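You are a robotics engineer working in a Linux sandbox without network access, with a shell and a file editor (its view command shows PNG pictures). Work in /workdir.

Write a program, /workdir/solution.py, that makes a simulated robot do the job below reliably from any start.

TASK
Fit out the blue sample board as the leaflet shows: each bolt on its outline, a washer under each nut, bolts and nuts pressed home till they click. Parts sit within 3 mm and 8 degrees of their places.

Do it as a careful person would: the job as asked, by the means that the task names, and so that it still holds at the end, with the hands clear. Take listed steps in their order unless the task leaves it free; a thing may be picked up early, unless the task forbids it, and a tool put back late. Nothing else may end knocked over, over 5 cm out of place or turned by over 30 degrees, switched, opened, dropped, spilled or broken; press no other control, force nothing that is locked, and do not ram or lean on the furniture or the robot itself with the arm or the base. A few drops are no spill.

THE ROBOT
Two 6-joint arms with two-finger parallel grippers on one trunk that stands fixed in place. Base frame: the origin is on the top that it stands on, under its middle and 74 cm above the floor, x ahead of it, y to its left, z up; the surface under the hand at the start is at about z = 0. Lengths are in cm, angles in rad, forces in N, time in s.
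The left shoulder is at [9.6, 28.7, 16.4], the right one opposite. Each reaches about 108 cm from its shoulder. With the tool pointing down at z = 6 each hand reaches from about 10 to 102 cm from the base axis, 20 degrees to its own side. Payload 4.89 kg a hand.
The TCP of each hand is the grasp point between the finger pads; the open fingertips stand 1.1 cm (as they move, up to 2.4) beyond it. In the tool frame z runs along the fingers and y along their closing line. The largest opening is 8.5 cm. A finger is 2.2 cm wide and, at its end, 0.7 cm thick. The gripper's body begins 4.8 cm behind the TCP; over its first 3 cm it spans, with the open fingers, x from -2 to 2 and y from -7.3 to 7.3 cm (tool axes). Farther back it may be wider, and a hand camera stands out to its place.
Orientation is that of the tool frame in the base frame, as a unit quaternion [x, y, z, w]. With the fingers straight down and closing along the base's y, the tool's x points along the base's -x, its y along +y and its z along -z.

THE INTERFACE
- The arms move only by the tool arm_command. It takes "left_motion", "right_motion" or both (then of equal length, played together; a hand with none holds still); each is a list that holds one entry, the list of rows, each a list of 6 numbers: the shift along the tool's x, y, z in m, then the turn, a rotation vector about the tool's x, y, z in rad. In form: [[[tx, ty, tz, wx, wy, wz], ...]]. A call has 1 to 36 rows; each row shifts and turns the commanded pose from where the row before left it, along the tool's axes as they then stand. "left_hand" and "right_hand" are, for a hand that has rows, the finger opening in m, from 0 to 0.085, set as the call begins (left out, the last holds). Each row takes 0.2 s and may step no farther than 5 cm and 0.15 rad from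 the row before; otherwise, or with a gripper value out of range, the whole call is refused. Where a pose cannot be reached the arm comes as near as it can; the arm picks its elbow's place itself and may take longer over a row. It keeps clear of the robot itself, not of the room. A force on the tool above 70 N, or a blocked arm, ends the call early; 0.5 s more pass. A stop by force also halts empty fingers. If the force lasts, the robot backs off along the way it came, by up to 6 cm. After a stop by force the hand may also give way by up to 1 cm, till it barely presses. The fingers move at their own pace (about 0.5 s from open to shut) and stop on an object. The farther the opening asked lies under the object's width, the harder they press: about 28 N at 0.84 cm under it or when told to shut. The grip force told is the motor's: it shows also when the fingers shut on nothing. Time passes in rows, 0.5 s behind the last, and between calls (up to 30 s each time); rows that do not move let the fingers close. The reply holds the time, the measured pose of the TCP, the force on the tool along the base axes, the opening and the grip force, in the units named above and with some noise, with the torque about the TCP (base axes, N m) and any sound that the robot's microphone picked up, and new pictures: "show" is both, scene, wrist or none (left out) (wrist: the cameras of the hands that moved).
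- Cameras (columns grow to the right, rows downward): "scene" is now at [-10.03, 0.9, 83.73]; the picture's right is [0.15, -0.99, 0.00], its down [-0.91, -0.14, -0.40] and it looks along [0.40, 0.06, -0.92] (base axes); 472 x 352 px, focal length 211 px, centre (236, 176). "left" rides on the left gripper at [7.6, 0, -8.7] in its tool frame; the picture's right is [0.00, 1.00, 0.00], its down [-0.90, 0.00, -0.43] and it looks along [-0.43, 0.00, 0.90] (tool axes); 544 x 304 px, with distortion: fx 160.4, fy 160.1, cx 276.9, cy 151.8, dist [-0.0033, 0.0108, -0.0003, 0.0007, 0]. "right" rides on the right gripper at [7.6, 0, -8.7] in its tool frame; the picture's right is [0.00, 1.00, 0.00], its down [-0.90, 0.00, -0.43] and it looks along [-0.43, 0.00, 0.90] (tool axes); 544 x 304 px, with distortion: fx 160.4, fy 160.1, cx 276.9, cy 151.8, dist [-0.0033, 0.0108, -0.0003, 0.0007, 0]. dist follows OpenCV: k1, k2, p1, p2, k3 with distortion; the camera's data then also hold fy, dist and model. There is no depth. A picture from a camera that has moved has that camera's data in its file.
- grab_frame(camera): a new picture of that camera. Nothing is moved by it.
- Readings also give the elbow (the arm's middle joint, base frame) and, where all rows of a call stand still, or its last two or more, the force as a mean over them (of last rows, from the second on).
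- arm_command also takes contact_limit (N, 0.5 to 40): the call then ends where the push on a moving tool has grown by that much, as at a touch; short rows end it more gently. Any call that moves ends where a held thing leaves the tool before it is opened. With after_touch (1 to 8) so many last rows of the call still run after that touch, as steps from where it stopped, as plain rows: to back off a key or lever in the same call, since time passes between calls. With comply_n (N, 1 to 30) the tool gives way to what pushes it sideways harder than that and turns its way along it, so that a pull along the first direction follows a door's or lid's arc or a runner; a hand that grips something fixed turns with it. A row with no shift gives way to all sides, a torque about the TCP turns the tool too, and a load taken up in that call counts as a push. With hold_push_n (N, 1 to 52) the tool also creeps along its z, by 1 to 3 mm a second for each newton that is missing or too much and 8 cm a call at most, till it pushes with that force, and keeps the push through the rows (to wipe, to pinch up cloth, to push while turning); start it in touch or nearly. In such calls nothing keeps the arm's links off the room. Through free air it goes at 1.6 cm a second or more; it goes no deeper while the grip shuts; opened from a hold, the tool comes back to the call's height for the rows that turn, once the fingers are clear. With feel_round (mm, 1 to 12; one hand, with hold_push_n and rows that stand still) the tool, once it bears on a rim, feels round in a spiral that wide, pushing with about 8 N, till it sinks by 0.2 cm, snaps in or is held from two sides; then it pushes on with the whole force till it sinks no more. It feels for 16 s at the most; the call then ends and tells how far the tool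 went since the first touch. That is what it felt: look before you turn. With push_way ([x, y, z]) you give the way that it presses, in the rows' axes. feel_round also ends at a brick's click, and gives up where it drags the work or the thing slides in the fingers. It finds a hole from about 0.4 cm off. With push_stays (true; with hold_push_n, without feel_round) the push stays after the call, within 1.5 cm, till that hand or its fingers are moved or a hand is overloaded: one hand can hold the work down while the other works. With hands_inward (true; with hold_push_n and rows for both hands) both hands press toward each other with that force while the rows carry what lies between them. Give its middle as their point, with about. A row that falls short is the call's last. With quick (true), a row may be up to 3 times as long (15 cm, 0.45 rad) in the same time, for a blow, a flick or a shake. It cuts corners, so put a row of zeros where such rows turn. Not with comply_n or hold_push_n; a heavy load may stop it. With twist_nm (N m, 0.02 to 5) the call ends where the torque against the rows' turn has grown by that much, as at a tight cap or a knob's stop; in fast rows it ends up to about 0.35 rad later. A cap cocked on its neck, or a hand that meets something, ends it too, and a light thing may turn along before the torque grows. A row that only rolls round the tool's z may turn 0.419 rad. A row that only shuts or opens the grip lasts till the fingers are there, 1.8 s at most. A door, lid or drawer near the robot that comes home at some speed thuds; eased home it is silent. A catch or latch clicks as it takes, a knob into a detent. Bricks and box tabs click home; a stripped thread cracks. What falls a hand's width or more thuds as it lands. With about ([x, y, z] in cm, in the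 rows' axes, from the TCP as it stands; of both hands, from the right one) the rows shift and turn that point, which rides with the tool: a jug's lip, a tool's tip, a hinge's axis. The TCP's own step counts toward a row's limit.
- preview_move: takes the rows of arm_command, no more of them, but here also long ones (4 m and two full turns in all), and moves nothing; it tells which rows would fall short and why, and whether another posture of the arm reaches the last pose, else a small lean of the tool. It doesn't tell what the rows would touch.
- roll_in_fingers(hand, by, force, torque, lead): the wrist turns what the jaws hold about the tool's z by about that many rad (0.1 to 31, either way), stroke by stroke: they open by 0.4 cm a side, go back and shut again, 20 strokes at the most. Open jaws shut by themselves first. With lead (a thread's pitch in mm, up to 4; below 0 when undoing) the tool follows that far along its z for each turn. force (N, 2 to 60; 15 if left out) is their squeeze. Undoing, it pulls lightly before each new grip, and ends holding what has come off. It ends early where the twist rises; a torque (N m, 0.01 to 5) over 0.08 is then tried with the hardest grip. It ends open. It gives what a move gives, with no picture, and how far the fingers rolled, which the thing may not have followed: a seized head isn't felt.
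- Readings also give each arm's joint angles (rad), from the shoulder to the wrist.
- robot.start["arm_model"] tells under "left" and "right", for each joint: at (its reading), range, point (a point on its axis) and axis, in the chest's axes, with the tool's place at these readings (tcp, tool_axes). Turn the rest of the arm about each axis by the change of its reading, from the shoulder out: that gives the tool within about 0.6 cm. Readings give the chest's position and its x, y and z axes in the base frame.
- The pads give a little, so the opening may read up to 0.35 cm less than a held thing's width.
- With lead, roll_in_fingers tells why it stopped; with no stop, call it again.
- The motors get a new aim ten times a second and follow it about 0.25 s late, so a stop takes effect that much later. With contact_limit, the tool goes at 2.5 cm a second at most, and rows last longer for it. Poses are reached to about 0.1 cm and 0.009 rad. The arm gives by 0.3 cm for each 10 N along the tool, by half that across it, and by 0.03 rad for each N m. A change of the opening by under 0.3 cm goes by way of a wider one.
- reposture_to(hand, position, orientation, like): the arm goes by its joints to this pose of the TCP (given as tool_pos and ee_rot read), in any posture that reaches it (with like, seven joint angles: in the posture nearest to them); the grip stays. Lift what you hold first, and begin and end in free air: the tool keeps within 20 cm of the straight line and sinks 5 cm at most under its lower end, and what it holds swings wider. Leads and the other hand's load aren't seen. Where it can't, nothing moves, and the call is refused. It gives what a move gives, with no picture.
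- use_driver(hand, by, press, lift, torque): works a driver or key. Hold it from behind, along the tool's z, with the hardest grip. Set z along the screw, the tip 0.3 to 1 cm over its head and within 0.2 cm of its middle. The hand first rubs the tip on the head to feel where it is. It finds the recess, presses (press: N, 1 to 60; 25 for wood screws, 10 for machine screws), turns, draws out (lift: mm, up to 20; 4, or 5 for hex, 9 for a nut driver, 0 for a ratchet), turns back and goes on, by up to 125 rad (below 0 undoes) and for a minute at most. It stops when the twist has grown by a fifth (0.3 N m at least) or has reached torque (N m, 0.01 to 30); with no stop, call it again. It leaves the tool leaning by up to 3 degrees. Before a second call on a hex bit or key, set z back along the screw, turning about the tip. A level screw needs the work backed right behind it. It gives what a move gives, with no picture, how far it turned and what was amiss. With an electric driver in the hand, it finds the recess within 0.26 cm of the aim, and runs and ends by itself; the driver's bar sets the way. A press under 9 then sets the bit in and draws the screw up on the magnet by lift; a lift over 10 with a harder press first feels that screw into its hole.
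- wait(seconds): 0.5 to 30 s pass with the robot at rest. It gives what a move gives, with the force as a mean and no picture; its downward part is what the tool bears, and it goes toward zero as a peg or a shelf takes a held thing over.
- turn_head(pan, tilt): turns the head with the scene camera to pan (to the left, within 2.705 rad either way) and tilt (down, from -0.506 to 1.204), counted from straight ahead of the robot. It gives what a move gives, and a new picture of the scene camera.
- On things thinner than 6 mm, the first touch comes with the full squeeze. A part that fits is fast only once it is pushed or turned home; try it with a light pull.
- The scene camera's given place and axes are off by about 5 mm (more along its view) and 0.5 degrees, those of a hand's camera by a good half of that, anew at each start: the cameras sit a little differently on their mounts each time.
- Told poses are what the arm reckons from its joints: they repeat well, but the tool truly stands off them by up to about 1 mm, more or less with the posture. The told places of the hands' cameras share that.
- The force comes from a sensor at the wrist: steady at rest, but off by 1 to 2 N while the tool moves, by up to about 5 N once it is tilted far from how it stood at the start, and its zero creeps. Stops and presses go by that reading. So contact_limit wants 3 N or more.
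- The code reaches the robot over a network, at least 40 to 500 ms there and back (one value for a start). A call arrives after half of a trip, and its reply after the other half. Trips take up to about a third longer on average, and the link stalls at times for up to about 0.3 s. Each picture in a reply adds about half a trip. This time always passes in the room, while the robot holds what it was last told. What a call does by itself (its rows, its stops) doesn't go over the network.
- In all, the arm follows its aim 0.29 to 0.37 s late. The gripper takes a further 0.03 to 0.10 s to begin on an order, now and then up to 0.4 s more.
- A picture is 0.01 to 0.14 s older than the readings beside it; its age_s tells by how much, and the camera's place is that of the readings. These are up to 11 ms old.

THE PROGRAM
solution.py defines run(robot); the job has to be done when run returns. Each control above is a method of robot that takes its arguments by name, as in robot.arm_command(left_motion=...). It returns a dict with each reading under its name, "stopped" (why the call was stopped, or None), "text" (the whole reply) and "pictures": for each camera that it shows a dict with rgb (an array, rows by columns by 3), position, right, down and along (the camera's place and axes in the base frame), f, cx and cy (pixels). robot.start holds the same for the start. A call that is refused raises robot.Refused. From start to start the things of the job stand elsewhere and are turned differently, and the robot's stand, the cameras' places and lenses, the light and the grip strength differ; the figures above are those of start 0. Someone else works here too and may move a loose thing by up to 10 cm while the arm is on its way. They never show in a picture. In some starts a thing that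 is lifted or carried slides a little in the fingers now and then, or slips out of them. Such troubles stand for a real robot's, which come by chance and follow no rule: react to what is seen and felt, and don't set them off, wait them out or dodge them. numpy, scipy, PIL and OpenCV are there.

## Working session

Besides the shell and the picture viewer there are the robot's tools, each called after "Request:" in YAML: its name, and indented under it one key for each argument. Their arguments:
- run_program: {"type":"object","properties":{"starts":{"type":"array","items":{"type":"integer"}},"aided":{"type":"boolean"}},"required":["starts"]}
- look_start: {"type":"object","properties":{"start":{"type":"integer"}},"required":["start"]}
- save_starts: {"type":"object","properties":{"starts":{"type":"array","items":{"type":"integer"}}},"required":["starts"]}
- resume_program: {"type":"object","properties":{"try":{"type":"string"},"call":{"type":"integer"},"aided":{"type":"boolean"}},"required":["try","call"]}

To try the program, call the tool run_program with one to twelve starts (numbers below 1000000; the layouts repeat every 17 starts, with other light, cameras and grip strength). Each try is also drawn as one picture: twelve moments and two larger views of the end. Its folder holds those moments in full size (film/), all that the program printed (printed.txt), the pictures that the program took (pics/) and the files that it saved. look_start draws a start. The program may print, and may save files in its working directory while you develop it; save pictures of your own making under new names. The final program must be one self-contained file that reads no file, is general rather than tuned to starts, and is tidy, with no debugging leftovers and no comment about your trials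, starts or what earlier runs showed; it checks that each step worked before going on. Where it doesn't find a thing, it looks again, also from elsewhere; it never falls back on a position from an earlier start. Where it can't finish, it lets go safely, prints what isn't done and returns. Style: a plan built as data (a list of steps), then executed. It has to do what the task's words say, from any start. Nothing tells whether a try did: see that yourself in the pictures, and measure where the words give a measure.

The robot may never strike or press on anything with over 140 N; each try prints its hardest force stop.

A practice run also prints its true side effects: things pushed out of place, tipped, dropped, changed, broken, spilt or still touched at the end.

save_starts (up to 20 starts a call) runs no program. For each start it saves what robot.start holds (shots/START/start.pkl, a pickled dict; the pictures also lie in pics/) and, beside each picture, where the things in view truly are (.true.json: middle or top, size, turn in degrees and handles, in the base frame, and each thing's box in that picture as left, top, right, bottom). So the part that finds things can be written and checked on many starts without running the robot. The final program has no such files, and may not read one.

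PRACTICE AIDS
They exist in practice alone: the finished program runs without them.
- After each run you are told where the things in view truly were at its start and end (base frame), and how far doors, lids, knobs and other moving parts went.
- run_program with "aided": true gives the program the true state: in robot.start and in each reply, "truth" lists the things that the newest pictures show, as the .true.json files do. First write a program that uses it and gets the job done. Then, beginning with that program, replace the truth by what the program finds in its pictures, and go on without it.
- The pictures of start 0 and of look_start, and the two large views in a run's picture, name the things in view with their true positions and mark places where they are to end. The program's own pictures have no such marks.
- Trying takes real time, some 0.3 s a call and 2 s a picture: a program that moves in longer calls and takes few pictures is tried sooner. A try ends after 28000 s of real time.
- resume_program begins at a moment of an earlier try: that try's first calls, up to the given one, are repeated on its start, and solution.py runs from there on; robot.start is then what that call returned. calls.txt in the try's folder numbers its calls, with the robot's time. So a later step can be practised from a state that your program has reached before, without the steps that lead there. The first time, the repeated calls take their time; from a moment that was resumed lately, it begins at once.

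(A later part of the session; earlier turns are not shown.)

View /workdir/v/a.png

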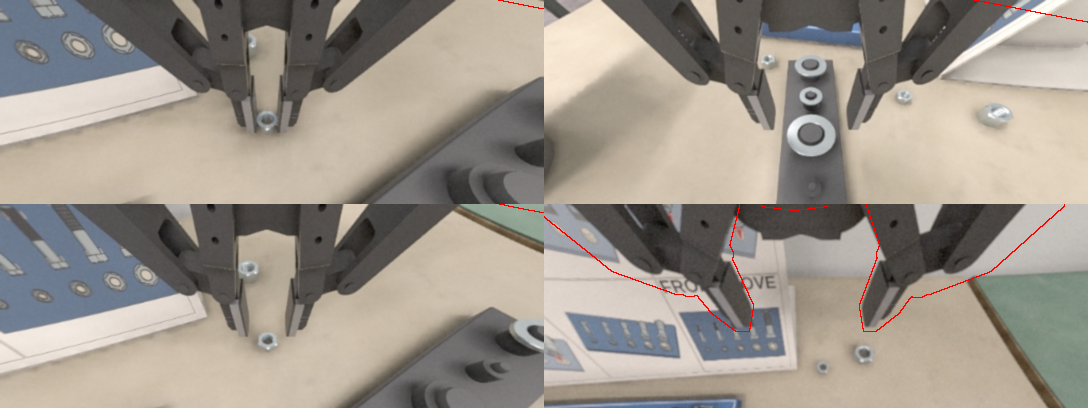

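```bash
cd /workdir && ls -la . src dev runs && cat src/a_head.py
```

```text
.:
total 44
drwxr-xr-x  9 agent agent 4096 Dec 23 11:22 .
drwxr-xr-x 22 root  root  4096 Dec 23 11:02 ..
drwxr-xr-x  2 agent agent 4096 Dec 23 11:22 dev
drwxr-xr-x  2 agent agent 4096 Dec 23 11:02 pics
drwxr-xr-x 14 agent agent 4096 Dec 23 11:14 runs
drwxr-xr-x 19 agent agent 4096 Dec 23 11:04 shots
-rw-r--r--  1 agent agent 7494 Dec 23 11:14 solution.py
drwxr-xr-x  2 agent agent 4096 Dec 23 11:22 src
drwxr-xr-x  3 agent agent 4096 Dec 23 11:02 start0
drwxr-xr-x  2 agent agent 4096 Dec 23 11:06 v

dev:
total 76
drwxr-xr-x 2 agent agent 4096 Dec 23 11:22 .
drwxr-xr-x 9 agent agent 4096 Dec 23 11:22 ..
-rw-r--r-- 1 agent agent 3962 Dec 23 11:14 base.py
-rw-r--r-- 1 agent agent  905 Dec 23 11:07 cam.py
-rw-r--r-- 1 agent agent  727 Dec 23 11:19 crop.py
-rw-r--r-- 1 agent agent  648 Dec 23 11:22 load.py
-rw-r--r-- 1 agent agent  819 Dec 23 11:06 mont.py
-rw-r--r-- 1 agent agent 2718 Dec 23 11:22 mounts.pkl
-rw-r--r-- 1 agent agent 8846 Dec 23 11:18 poses.pkl
-rw-r--r-- 1 agent agent  468 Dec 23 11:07 t1.py
-rw-r--r-- 1 agent agent  797 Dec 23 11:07 t2.py
-rw-r--r-- 1 agent agent  580 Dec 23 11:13 t3.py
-rw-r--r-- 1 agent agent 3706 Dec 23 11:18 t4.py
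-rw-r--r-- 1 agent agent 1895 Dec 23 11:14 t5.py
-rw-r--r-- 1 agent agent 2305 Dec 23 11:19 t6.py
-rw-r--r-- 1 agent agent 1440 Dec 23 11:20 t7.py
-rw-r--r-- 1 agent agent  991 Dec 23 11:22 t8.py

runs:
total 56
drwxr-xr-x 14 agent agent 4096 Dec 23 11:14 .
drwxr-xr-x  9 agent agent 4096 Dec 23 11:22 ..
drwxr-xr-x  3 agent agent 4096 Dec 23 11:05 002_start2
drwxr-xr-x  4 agent agent 4096 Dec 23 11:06 003_start0
drwxr-xr-x  4 agent agent 4096 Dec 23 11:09 004_start2
drwxr-xr-x  4 agent agent 4096 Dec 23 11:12 005_start18
drwxr-xr-x  4 agent agent 4096 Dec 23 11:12 005_start19
drwxr-xr-x  4 agent agent 4096 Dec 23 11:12 005_start21
drwxr-xr-x  4 agent agent 4096 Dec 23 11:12 005_start22
drwxr-xr-x  4 agent agent 4096 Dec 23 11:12 005_start23
drwxr-xr-x  4 agent agent 4096 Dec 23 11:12 005_start28
drwxr-xr-x  4 agent agent 4096 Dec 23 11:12 005_start32
drwxr-xr-x  4 agent agent 4096 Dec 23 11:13 005_start33
drwxr-xr-x  4 agent agent 4096 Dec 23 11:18 006_start3

src:
total 32
drwxr-xr-x 2 agent agent 4096 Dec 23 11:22 .
drwxr-xr-x 9 agent agent 4096 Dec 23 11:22 ..
-rw-r--r-- 1 agent agent 5700 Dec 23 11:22 a_head.py
-rw-r--r-- 1 agent agent 4410 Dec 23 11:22 b_view.py
-rw-r--r-- 1 agent agent 6890 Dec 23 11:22 c_board.py
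"""Fit out the blue sample board: five bolts, then five washers, then five nuts.

Lengths are in cm, angles in rad and forces in N. A frame is a pair (position, rotation matrix).
The pose of a loose part is (x, y, z, yaw, pitch), that of the board (x, y, z, yaw).
"""
from collections import namedtuple
from functools import lru_cache
from itertools import product

import cv2
import numpy as np
from scipy.optimize import least_squares
from scipy.spatial.transform import Rotation

# ---------------------------------------------------------------- the kit

Size = namedtuple("Size", "name thread flats head length washer washer_high nut_high")
SIZES = (
    Size("M10", 1.0, 1.7, 0.64, 6.64, 2.0, 0.20, 0.8),
    Size("M12", 1.2, 1.9, 0.75, 7.25, 2.4, 0.25, 1.0),
    Size("M16", 1.6, 2.4, 1.00, 8.00, 3.0, 0.30, 1.3),
    Size("M20", 2.0, 3.0, 1.25, 9.25, 3.7, 0.30, 1.6),
    Size("M24", 2.4, 3.6, 1.50, 10.5, 4.4, 0.40, 1.9),
)

# The board's x runs from M10 to M24, its y from the pegs to the tips of the bolts.
BOARD_HALF = np.array([16.5, 10.0])
BOARD_TOP = 2.07
BORDER_LINE = (16.17, 9.71)
COLUMN_X = (-12.69, -6.49, -0.29, 5.91, 12.11)
PEG_Y = -5.0
HEAD_Y = -1.4
LEAFLET_HALF_WIDTH, LEAFLET_DEPTH, LEAFLET_HEIGHT = 21.0, 19.0, 26.5


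class Part(namedtuple("Part", "kind column")):
    """A bolt (x toward its tip), a washer or a nut (x toward a corner), with the origin in its middle."""

    def __str__(self):
        return f"{self.size.name} {self.kind}"

    @property
    def size(self):
        return SIZES[self.column]

    @property
    def width(self):
        """What the fingers span when they hold it."""
        return {"bolt": self.size.thread, "washer": self.size.washer, "nut": self.size.flats}[self.kind]

    @property
    def height(self):
        return {"bolt": self.size.thread, "washer": self.size.washer_high, "nut": self.size.nut_high}[self.kind]

    @property
    def lying_z(self):
        """Height of its middle over the surface that it lies on."""
        return 0.27 * self.size.flats + 0.23 * self.size.thread if self.kind == "bolt" else self.height / 2

    @property
    def seat(self):
        """Its place, in the board's axes from the middle of the board's face."""
        size, x = self.size, COLUMN_X[self.column]
        if self.kind == "bolt":
            return np.array([x, HEAD_Y + size.length / 2, size.flats / np.sqrt(3) + 0.22])
        return np.array([x, PEG_Y, self.height / 2 + (size.washer_high if self.kind == "nut" else 0.0)])


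# ---------------------------------------------------------------- geometry

UP = np.array([0.0, 0.0, 1.0])
FINGERS_DOWN = np.diag([-1.0, 1.0, -1.0])


def wrap(angle, period=2 * np.pi):
    return (angle + period / 2) % period - period / 2


def norm(vectors):
    return np.linalg.norm(vectors, axis=-1)


def rotation(vector):
    return Rotation.from_rotvec(vector).as_matrix()


def turned(yaw, pitch=0.0):
    """Rotation matrices for a pitch about y followed by a yaw about z."""
    yaw, pitch = np.broadcast_arrays(yaw, pitch)
    c, s, cp, sp = np.cos(yaw), np.sin(yaw), np.cos(pitch), np.sin(pitch)
    entries = [c * cp, -s, c * sp, s * cp, c, s * sp, -sp, 0 * c, cp]
    return np.stack(entries, -1).reshape(yaw.shape + (3, 3))


def pointing_down(yaw, lean=0.0, roll=0.0):
    """Tool axes with the fingers down and the hand camera looking toward yaw."""
    return turned(yaw) @ FINGERS_DOWN @ rotation([roll, lean, 0.0])


def at_height(point, z):
    return np.array([point[0], point[1], z])


def raised(frame, by):
    return frame[0] + by * UP, frame[1]


def from_board(board, points):
    return board[:3] + np.asarray(points) @ turned(board[3]).T


def to_board(board, points):
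    return (np.asarray(points) - board[:3]) @ turned(board[3])


def grid(*axes):
    return np.stack(np.meshgrid(*axes, indexing="ij"), -1).reshape(-1, len(axes)).astype(float)


def circle(count):
    angles = np.arange(count) * 2 * np.pi / count
    return np.stack([np.cos(angles), np.sin(angles), 0 * angles], -1)


def segment_distance(points, a, b):
    a, b = np.asarray(a, float), np.asarray(b, float)
    along = np.clip((points - a) @ (b - a) / max((b - a) @ (b - a), 1e-9), 0, 1)
    return norm(points - a - along[..., None] * (b - a))


def climb(score, start, spread, rounds=9, count=120):
    """Maximise a vectorised score by sampling ever closer round the best samples."""
    random = np.random.default_rng(0)
    best, spread = np.array(start, float), np.array(spread, float)
    for _ in range(rounds):
        steps = random.normal(size=(count // 2, len(best))) * spread
        samples = np.vstack([best, best + steps, best - steps])
        best = samples[np.argsort(-score(samples))[:5]].mean(0)
        spread *= 0.7
    return best


def fingertip(opening):
    """How far the fingertips stand beyond the TCP: they swing on links as the gripper closes."""
    link = 5.7
    return 2.4 - 0.92 * (link - np.sqrt(link ** 2 - (opening / 2 - 0.5) ** 2))


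def hand_pieces(opening):
    """The corners of the convex pieces of the gripper, in the tool frame."""
    y, z = opening / 2, fingertip(opening)
    outlines = (
        (1.1, [(y, z), (y + 0.7, z), (y + 1.4, z - 1.9), (y + 1.4, z - 3.8), (y, z - 3.8)]),
        (1.5, [(y, z - 3.8), (y + 1.6, z - 3.6), (y + 3.2, z - 4.8), (y + 3.2, z - 5.8), (y, z - 5.8)]),
        (2.0, [(y + 0.1, z - 4.2), (y + 1.5, z - 4.2), (y + 3.1, z - 5.3), (6.9, -9.0), (0.6, -8.0)]),
    )
    return [np.array([(x, side * b, c) for x in (-half, half) for b, c in outline])
            for side in (-1, 1) for half, outline in outlines] + [
        np.vstack([circle(12) * (3.3, 3.6, 0) - 6.7 * UP, circle(12) * (3.9, 4.3, 0) - 9.0 * UP])]
```

```bash
cd /workdir && cat src/b_view.py src/c_board.py dev/load.py dev/t8.py
```

```text
# ---------------------------------------------------------------- pictures

CAMERA_IN_TOOL = np.array([7.62, 0.0, -8.68])


def ramp(value, low, high):
    return np.clip((value - low) / (high - low), 0, 1)


def sample(image, pixels):
    """Bilinear samples of an image; zero outside it."""
    flat = pixels.reshape(-1, 2).astype(np.float32)
    padded = np.zeros((len(flat) // 512 + 1, 512, 2), np.float32)
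    padded.reshape(-1, 2)[:len(flat)] = flat
    values = cv2.remap(image, padded, None, cv2.INTER_LINEAR)
    return values.reshape(-1, *image.shape[2:])[:len(flat)].reshape(pixels.shape[:-1] + image.shape[2:])


class View:
    """A picture with its camera's place. Its layers are tint (log of blue over red) and shade (log of
    brightness), both counted from the table's own, greenness, and whether the hand leaves the pixel free."""

    def __init__(self, picture, tool=None, opening=None, mount=np.zeros(6)):
        self.rgb = cv2.GaussianBlur(np.asarray(picture["rgb"], np.float32), (0, 0), 0.6)
        self.focal = np.array([picture["f"], picture.get("fy", picture["f"])])
        self.centre = np.array([picture["cx"], picture["cy"]])
        self.distortion = picture.get("dist", np.zeros(5))
        told = np.array([picture["right"], picture["down"], picture["along"]]).T
        self.told_axes = Rotation.from_matrix(told).as_matrix()
        self.told_origin = np.array(picture["position"]) if tool is None else tool[0] + tool[1] @ CAMERA_IN_TOOL
        self.tool = tool
        self.set_mount(mount)
        self.layers = self._layers(self._free_pixels(opening, 3 if mount.any() else 13))

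    def set_mount(self, mount):
        """Correct the camera's told place by a shift and a turn in its own axes."""
        self.origin = self.told_origin + self.told_axes @ mount[:3]
        self.axes = self.told_axes @ rotation(mount[3:])

    def project(self, points):
        local = (np.asarray(points) - self.origin) @ self.axes
        depth = np.maximum(local[..., 2], 0.2)
        x, y = local[..., 0] / depth, local[..., 1] / depth
        k1, k2, p1, p2, k3 = self.distortion
        xc, yc = np.clip(x, -2.5, 2.5), np.clip(y, -2.5, 2.5)
        r2 = xc * xc + yc * yc
        gain = 1 + r2 * (k1 + r2 * (k2 + r2 * k3))
        return self.centre + self.focal * np.stack([x * gain + 2 * p1 * xc * yc + p2 * (r2 + 2 * xc * xc),
                                                    y * gain + 2 * p2 * xc * yc + p1 * (r2 + 2 * yc * yc)], -1)

    def read(self, points):
        """Tint, shade, greenness and visibility at these places."""
        tint, shade, green, free = np.moveaxis(sample(self.layers, self.project(points)), -1, 0)
        return tint, shade, green, free > 0.99

    def detail(self, points):
        """Weight of this view for these places: grows with the pixels it has for a level square cm."""
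        offset = self.origin - points
        return (offset[..., 2] / norm(offset) ** 3 * 400) ** 2

    def shows_table(self, points):
        tint, shade, _, seen = self.read(points)
        return seen & (np.abs(tint) < 0.12) & (shade > -0.9)

    def _free_pixels(self, opening, margin):
        free = np.ones(self.rgb.shape[:2], np.uint8)
        if self.tool is not None:
            for piece in hand_pieces(opening):
                pixels = self.project(self.tool[0] + piece @ self.tool[1].T)
                cv2.fillConvexPoly(free, cv2.convexHull(np.round(pixels).astype(np.int32)), 0)
        return cv2.erode(free, np.ones((margin, margin), np.uint8))

    def _layers(self, free):
        red, green, blue = np.log(np.moveaxis(self.rgb, -1, 0) + 8)
        layers = np.dstack([blue - red, np.log(self.rgb.mean(-1) + 8), green - (red + blue) / 2, free])
        layers = layers.astype(np.float32)
        pixels = self.project(grid(np.arange(-4, 56, 0.7), np.arange(-46, 70, 0.7), [0]))
        top = sample(layers, pixels)
        usable = (top[:, 3] > 0.99) & (top[:, 0] > -0.6) & (top[:, 0] < -0.04)
        unclipped = usable & (sample(self.rgb, pixels)[:, 0] < 245)
        top = top[unclipped if unclipped.sum() > 100 else usable]
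        if len(top):
            counts, edges = np.histogram(top[:, 0], np.arange(-0.62, 0, 0.02))
            commonest = edges[np.convolve(counts, [1, 2, 3, 2, 1], "same").argmax()] + 0.01
            layers[..., :3] -= np.median(top[np.abs(top[:, 0] - commonest) < 0.06, :3], 0)
        return layers


# ---------------------------------------------------------------- finding the board

def printed_white(points):
    """Whether the board's face is white at these places: the discs and the outlines of the bolts."""
    white = np.zeros(points.shape[:-1], bool)
    for size, column in zip(SIZES, COLUMN_X):
        x, y = np.abs(points[..., 0] - column), points[..., 1] - HEAD_Y
        white |= np.hypot(x, points[..., 1] - PEG_Y) < size.washer / 2 + 0.23
        white |= (y > 0) & (y < size.length) & (x < np.where(y < size.head, size.flats / 2 + 0.13, size.thread / 2))
    return white


@lru_cache(None)
def printed_edges():
    """Points on the edges of the print, their normals toward the blue, and which lie on the border line."""
    points, normals = [], []

    def add(a, b, normal, step):
        for point in np.linspace(a, b, max(2, int(norm(np.subtract(b, a)) / step))):
            points.append([*point, 0.0])
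            normals.append([*normal, 0.0])

    for size, x in zip(SIZES, COLUMN_X):
        rim = circle(int(size.washer * 12))
        points.extend((x, PEG_Y, 0) + rim * (size.washer / 2 + 0.227))
        normals.extend(rim)
        head, shank = size.flats / 2 + 0.13, size.thread / 2 + 0.028
        add((x - head + 0.3, HEAD_Y - 0.04), (x + head - 0.3, HEAD_Y - 0.04), (0, -1), 0.35)
        for side in (-1, 1):
            add((x + side * head, HEAD_Y + 0.2), (x + side * head, HEAD_Y + size.head - 0.2), (side, 0), 0.25)
            add((x + side * shank, size.head), (x + side * shank, size.length - 3), (side, 0), 0.4)
    first_of_line, (x, y) = len(points), BORDER_LINE
    for side in (-1, 1):
        add((0.5 - x, side * y), (x - 0.5, side * y), (0, -side), 0.5)
        add((side * x, 0.5 - y), (side * x, y - 0.5), (-side, 0), 0.5)
    return np.array(points), np.array(normals), np.arange(len(points)) >= first_of_line


def match_print(view, board, reach):
    """Find the print's edges within reach pixels of where they are expected."""
    points, normals, on_line = printed_edges()
    pixels = view.project(from_board(board, points))
    along = view.project(from_board(board, points + 0.05 * np.cross(UP, normals))) - pixels
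    outward = view.project(from_board(board, points + 0.05 * normals)) - pixels
    across = along[:, ::-1] * (1, -1) / (norm(along)[:, None] + 1e-9)
    scale = (across * outward).sum(1) / 0.05
    across *= np.sign(scale)[:, None]
    offsets = np.arange(-reach - 2.5, reach + 2.51, 0.25)
    line = pixels[:, None] + across[:, None] * offsets[:, None]
    red, layers = sample(view.rgb, line)[..., 0], sample(view.layers, line)
    k = np.arange(10, len(offsets) - 10)
    response = np.where(on_line[:, None], red[:, k] - (red[:, k - 5] + red[:, k + 5]) / 2,
                        red[:, k - 3] - red[:, k + 3])
    plausible = (layers[:, k + 10, 0] > 0.7) & (response > 0.15 * red[:, k + 10])
    plausible &= on_line[:, None] | (red[:, k - 6] > 1.8 * red[:, k + 10])
    rows = np.arange(len(points))
    best = np.clip((response * plausible).argmax(1), 2, len(k) - 3)
    before, peak, after = (response[rows, best + step] for step in (-2, 0, 2))
    found = plausible[rows, best] & (peak >= np.maximum(before, after)) & (layers[..., 3].min(1) > 0.99)
    found &= np.abs(scale) > np.where(on_line, 5.5, 3.5)
    shift = offsets[k[best]] + 0.25 * (before - after) / np.minimum(before - 2 * peak + after, -1e-3)
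    return points[found], (pixels + across * shift[:, None])[found], across[found]


def print_errors(view, board, match):
    points, pixels, across = match
    return ((view.project(from_board(board, points)) - pixels) * across).sum(1)


def track_board(view, board):
    """The board's exact pose from a hand camera, starting at a near guess; None if it isn't there."""
    for reach in (7, 4, 2, 2):
        match = match_print(view, board, reach)
        if len(match[0]) < 50:
            return None
        board = least_squares(lambda pose: np.append(print_errors(view, pose, match), 2 * (pose[2] - BOARD_TOP)),
                              board, loss="cauchy", f_scale=reach / 5).x
    agreeing = np.abs(print_errors(view, board, match)) < 0.8
    face = grid(np.arange(-15.5, 16), np.arange(-7.5, 8), [0])
    tint, _, _, seen = view.read(from_board(board, face[~printed_white(face)]))
    trace('      board', np.round(board, 3), agreeing.sum(), round(agreeing.mean(), 2), round((tint[seen] > 0.7).mean(), 2))  #dev
    return board if agreeing.sum() > 60 and agreeing.mean() > 0.6 and (tint[seen] > 0.7).mean() > 0.55 else None


def spot_board(view):
    """The board's rough pose, from the pattern of blue and white in any picture; None if it shows none."""
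    step = 0.5
    xs, ys, span = np.arange(-12, 78, step), np.arange(-62, 62, step), np.arange(-21, 21.1, step)
    tint, _, _, seen = view.read(grid(xs, ys, [BOARD_TOP]))
    blue = ((2 * ramp(tint, 0.55, 0.95) - 1) * seen).reshape(len(xs), len(ys)).astype(np.float32)
    best, pose = 0.2, None
    for yaw in np.radians(np.arange(0, 360, 2.5)):
        local = grid(span, span, [0]) @ turned(yaw)
        outside = (np.abs(local[:, :2]) - BOARD_HALF).max(1)
        pattern = np.where(outside < 0, np.where(printed_white(local), -2.0, 1.0), -1.0 * (outside < 1.5))
        pattern = (pattern / np.abs(pattern).sum()).reshape(len(span), -1).astype(np.float32)
        _, score, _, (j, i) = cv2.minMaxLoc(cv2.matchTemplate(blue, pattern, cv2.TM_CCORR))
        if score > best:
            best, pose = score, np.array([xs[i] - span[0], ys[j] - span[0], BOARD_TOP, yaw])
    trace('      spot', round(best, 2), pose)  #dev
    return pose


def calibrate(views):
    """The camera's error on its mount and the board's pose, from views of the board with the hand turned
    different ways; None if they don't agree on one board."""
    guess = spot_board(views[-1])
    if guess is None:
        return None

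    def board_of(state):
        for view in views:
            view.set_mount(state[:6])
        return np.insert(state[6:], 2, BOARD_TOP)

    def errors(state):
        board = board_of(state)
        return [print_errors(view, board, match) for view, match in zip(views, matches)]

    state, stiffness = np.concatenate([np.zeros(6), guess[[0, 1, 3]]]), np.repeat([1.0, 50.0], 3)
    for reach in (10, 7, 4, 2, 2):
        matches = [match_print(view, board_of(state), reach) for view in views]
        if min(len(match[0]) for match in matches) < 60:
            return None
        state = least_squares(lambda s: np.concatenate(errors(s) + [s[:6] * stiffness]), state,
                              loss="cauchy", f_scale=reach / 5, x_scale="jac").x
    trace('      calib', np.round(state, 4), [(len(e), round(np.median(np.abs(e)), 2)) for e in errors(state)])  #dev
    if max(np.median(np.abs(error)) for error in errors(state)) > 0.5:
        return None
    return state[:6], board_of(state)


import glob,pickle,sys,time
def trace(*a):
    if VERBOSE: print(*a)
VERBOSE=True
for f in sorted(glob.glob('/workdir/src/[a-y]_*.py')): exec(compile(open(f).read(),f,'exec'))
np.set_printoptions(suppress=True,linewidth=200,precision=3,legacy='1.25')
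NAMES=['ten','twelve','sixteen','twenty','twenty-four']
def mkview(d,h=None,mount=np.zeros(6)):
    if h is None: h=[k for k in d['pictures'] if k!='scene'][0]
    if h=='scene': return View(d['pictures'][h])
    return View(d['pictures'][h],(np.array(d[h+'_tool_pos']),Rotation.from_quat(d[h+'_ee_rot']).as_matrix()),d[h+'_opening'],mount)
def tname(p): return f'size {NAMES[p.column]} {p.kind}'
exec(open('load.py').read())
M={}
for run in sorted(glob.glob('../runs/005*/log.pkl')):
    L=dict(pickle.load(open(run,'rb'))); tb=pickle.load(open(run.replace('log','truth'),'rb'))['blue sample board']; print(run,tb['centre'],np.radians(tb['yaw'])%(2*np.pi))
    t=time.time(); spot_board(mkview(L['parked'],'scene'))
    for h in 'lr':
        M[run,h]=calibrate([mkview(L[f'{h}c{k}']) for k in (0,1,3,2)])
pickle.dump(M,open('mounts.pkl','wb')); print(time.time()-t)
L=dict(pickle.load(open('../runs/006_start3/log.pkl','rb')))
m=calibrate([mkview(L[k]) for k in ('wdone0','wdone4','ndone0')])[0]
ims=[]
for v in [mkview(L[k],None,m) for k in ('ngrip0','wpre4','npre0')]+[mkview(dict(pickle.load(open(run,'rb')))['rs1'],None,M[run,'r'][0])]:
    im=(255*(v.rgb/255)**.6).astype(np.uint8)[...,::-1].copy(); f=v.layers[...,3].astype(np.uint8); im[f!=cv2.erode(f,None)]=(0,0,255); ims.append(im[100:][::-1,::-1])
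cv2.imwrite('../v/a.png',np.vstack([np.hstack(ims[:2]),np.hstack(ims[2:])]))
```

```bash
cd /workdir && cat dev/base.py dev/mont.py dev/crop.py; sed -n '/^def run/,$p' solution.py | head -150
```

```text
import numpy as np, pickle, cv2, time
from scipy.spatial.transform import Rotation as Rot
DOWN=np.diag([-1.0,1,-1])
def wrap(a,period=2*np.pi): return (a+period/2)%period-period/2
def rz(a): return Rot.from_euler('z',a).as_matrix()
def down(yaw=0.0, pitch=0.0, roll=0.0):
    return rz(yaw) @ DOWN @ Rot.from_rotvec([roll,pitch,0]).as_matrix()
LOG=[]; TRUTH={}
def note(d):
    for t in d.get('truth',[]) or []:
        if t['name']!='washer board' or t['size'][0]>24: TRUTH[t['name']]=t
class Arm:
    def __init__(s, robot, side):
        s.r=robot; s.side=side; s.take(robot.start); s.sign=1 if side=='left' else -1
        s.base=np.array([6.0,42*s.sign]); s.off=13.33
    def take(s, d):
        note(d); s.d=d; s.p=np.array(d[s.side+'_tool_pos'],float); s.R=Rot.from_quat(d[s.side+'_ee_rot']).as_matrix()
        s.F=np.array(d[s.side+'_force']); s.open=d[s.side+'_opening']
    def polar(s,p,R):
        d=p[:2]-s.base; r=np.sqrt(max(d@d-s.off**2,1.0)); az=np.arctan2(d[1],d[0])+s.sign*np.arctan2(s.off,r)
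        q=Rot.from_matrix(R@DOWN).as_quat(); yaw=2*np.arctan2(q[2],q[3])
        lean=Rot.from_matrix(down(yaw).T@R).as_rotvec()
        return np.array([az,r,p[2],wrap(yaw-az),lean[1],lean[0]])
    def pose(s,az,r,z,spin=0,pitch=0,roll=0):
        return np.append(s.base,z)+rz(az)@[r,-s.sign*s.off,0], down(az+spin,pitch,roll)
    def arc(s,a,b):
        qa,qb=s.polar(*a),s.polar(*b); d=qb-qa
        n=int(max(np.linalg.norm([d[0]*(max(qa[1],qb[1])+5),d[1],d[2]])/4.2,np.linalg.norm([d[0]+d[3],d[4],d[5]])/0.14))+1
        return [s.pose(*(qa+d*k/n)) for k in range(1,n)]+[b]
    def rows(s,poses,step=4.8,turn=0.145):
        p0,R0=s.p,s.R; out=[]
        for p,R in poses:
            rv=Rot.from_matrix(R0.T@R).as_rotvec()
            n=max(1,int(np.ceil(np.linalg.norm(p-p0)/step)),int(np.ceil(np.linalg.norm(rv)/turn)))
            for k in range(n):
                out.append([float(x) for x in list(R0.T@(p-p0)/n/100)+list(rv/n)]); R0=R0@Rot.from_rotvec(rv/n).as_matrix()
            p0=p
        return out
    def go(s,p=None,R=None,hand=None,step=4.8,still=0,show=None,tag='',arc=False,rows=None,quiet=False,**kw):
        p=s.p if p is None else np.array(p,float); R=s.R if R is None else R
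        if rows is None: rows=s.rows(s.arc((s.p,s.R),(p,R)) if arc else [(p,R)],step)
        rows=rows+[[0.0]*6]*still
        while rows:
            a={s.side+'_motion':[rows[:36]]}; rows=rows[36:]
            if hand is not None: a[s.side+'_hand']=hand/100
            if show and not rows: a['show']=show
            d=s.r.arm_command(**a,**kw); s.take(d)
            if d['stopped']: break
        h=s.side
        extra=[l for l in d['text'].split('\n') if not l.startswith(('left_','right_','chest','head','time','left joints','right joints'))]
        if not quiet or extra: print(tag,h[0],'t',d['time'],'at',s.p,'err',np.round(s.p-p,2),'F',d[h+'_force'],'open',d[h+'_opening'],d[h+'_grasp_force'],extra or '')
        if show: LOG.append((tag,dict(d)))
        return d
def save():
    pickle.dump(LOG,open('log.pkl','wb')); pickle.dump(TRUTH,open('truth.pkl','wb'))
import builtins
_f=None
def print(*a):
    global _f
    if _f is None: _f=open('out.txt','w')
    builtins.print(*a,file=_f,flush=True)
NAMES=['ten','twelve','sixteen','twenty','twenty-four']
OD=np.array([2.0,2.4,3.0,3.7,4.4]); AF=np.array([1.7,1.9,2.4,3.0,3.6]); D=np.array([1,1.2,1.6,2,2.4]); K=np.array([.64,.75,1,1.25,1.5]); LEN=np.array([6.64,7.25,8,9.25,10.5])
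WT=np.array([.2,.25,.3,.3,.4]); NH=np.array([.8,1,1.3,1.6,1.9])
def tip(w): return 2.4-(5.715-np.sqrt(5.715**2-(w/2-0.49)**2))*1.3/1.41
def T(i,k): return TRUTH[f'size {NAMES[i]} {k}']
def board(u,v):
    b=TRUTH['blue sample board']; a=np.radians(b['yaw']); return (np.array(b['centre'])+rz(a)@[u,v,0])[:2], a+np.pi/2
def P(xy,z): return np.array([xy[0],xy[1],z])
def show(i,k):
    t=T(i,k); print('   TRUE',t['name'],t['centre'],t['yaw'],t['tilt'],'board',TRUTH['blue sample board']['centre'])
import sys,pickle,cv2,numpy as np
def mont(run,tags,out,scale=2,cols=2,rot=True):
    L=pickle.load(open(f'{run}/log.pkl','rb')); ims=[]
    for tag,d in L:
        if tag in tags:
            for c,p in d['pictures'].items():
                if c=='scene': continue
                im=p['rgb'][...,::-1]
                if rot: im=im[::-1,::-1]
                im=cv2.resize(im,None,fx=scale,fy=scale,interpolation=cv2.INTER_CUBIC)
                cv2.putText(im,tag,(5,20),0,0.7,(0,0,255),2); ims.append(im)
    while len(ims)%cols: ims.append(ims[0]*0)
    cv2.imwrite(out,np.vstack([np.hstack(ims[i:i+cols]) for i in range(0,len(ims),cols)]))
if __name__=='__main__':
    mont(sys.argv[1],sys.argv[3].split(','),sys.argv[2],float(sys.argv[4]) if len(sys.argv)>4 else 1.7,int(sys.argv[5]) if len(sys.argv)>5 else 2)
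import sys,pickle,cv2,numpy as np
run,tags,out=sys.argv[1:4]; tags=tags.split(','); w,h,cy,sc,cols=[float(x) for x in (sys.argv[4] if len(sys.argv)>4 else '130,130,160,2.5,4').split(',')]
L=pickle.load(open(f'{run}/log.pkl','rb')); ims=[]
for tag,d in L:
    if tag in tags:
        for c,p in d['pictures'].items():
            if c=='scene': continue
            im=cv2.getRectSubPix(p['rgb'],(int(w),int(h)),(277.5,cy+.5))[::-1,::-1,::-1]
            im=cv2.resize(im,None,fx=sc,fy=sc,interpolation=cv2.INTER_CUBIC); cv2.putText(im,tag,(5,15),0,0.5,(0,255,255),1); ims.append(im)
cols=int(cols)
while len(ims)%cols: ims.append(ims[0]*0)
cv2.imwrite(out,np.vstack([np.hstack(ims[i:i+cols]) for i in range(0,len(ims),cols)]))
def run(robot):
    L=Arm(robot,'left'); R=Arm(robot,'right')
    try:
        for A in (L,R):
            A.go([A.p[0],A.p[1],36],quiet=True)
            A.go(*A.pose(A.sign*0.6,34,36),arc=True,quiet=True,show='both')
        L.go(*L.pose(-0.3,34,14),arc=True,quiet=True)
        for w in (0,2,4,6): touch(L,(19,12),0,w,f'table w{w} model {tip(w):.2f}',-2.5)
        touch(L,board(-3,-8)[0],1.5,0,'boardtop')
        touch(L,board(-13,-5)[0],2.8,0,'peg0'); touch(L,board(12.2,-5)[0],4.0,0,'peg4')
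        touch(L,board(12.2,8.3)[0],2.6,0,'saddle4')
        bolt(L,3); bolt(L,0)
        L.go(*L.pose(1.0,34,36),arc=True,quiet=True)
        R.take(robot.wait(seconds=0.5)); R.go(*R.pose(0,34,14),arc=True,quiet=True)
        for i in (0,4): ring(R,i,'washer')
        for i in (0,4): ring(R,i,'nut')
    finally: save()
```

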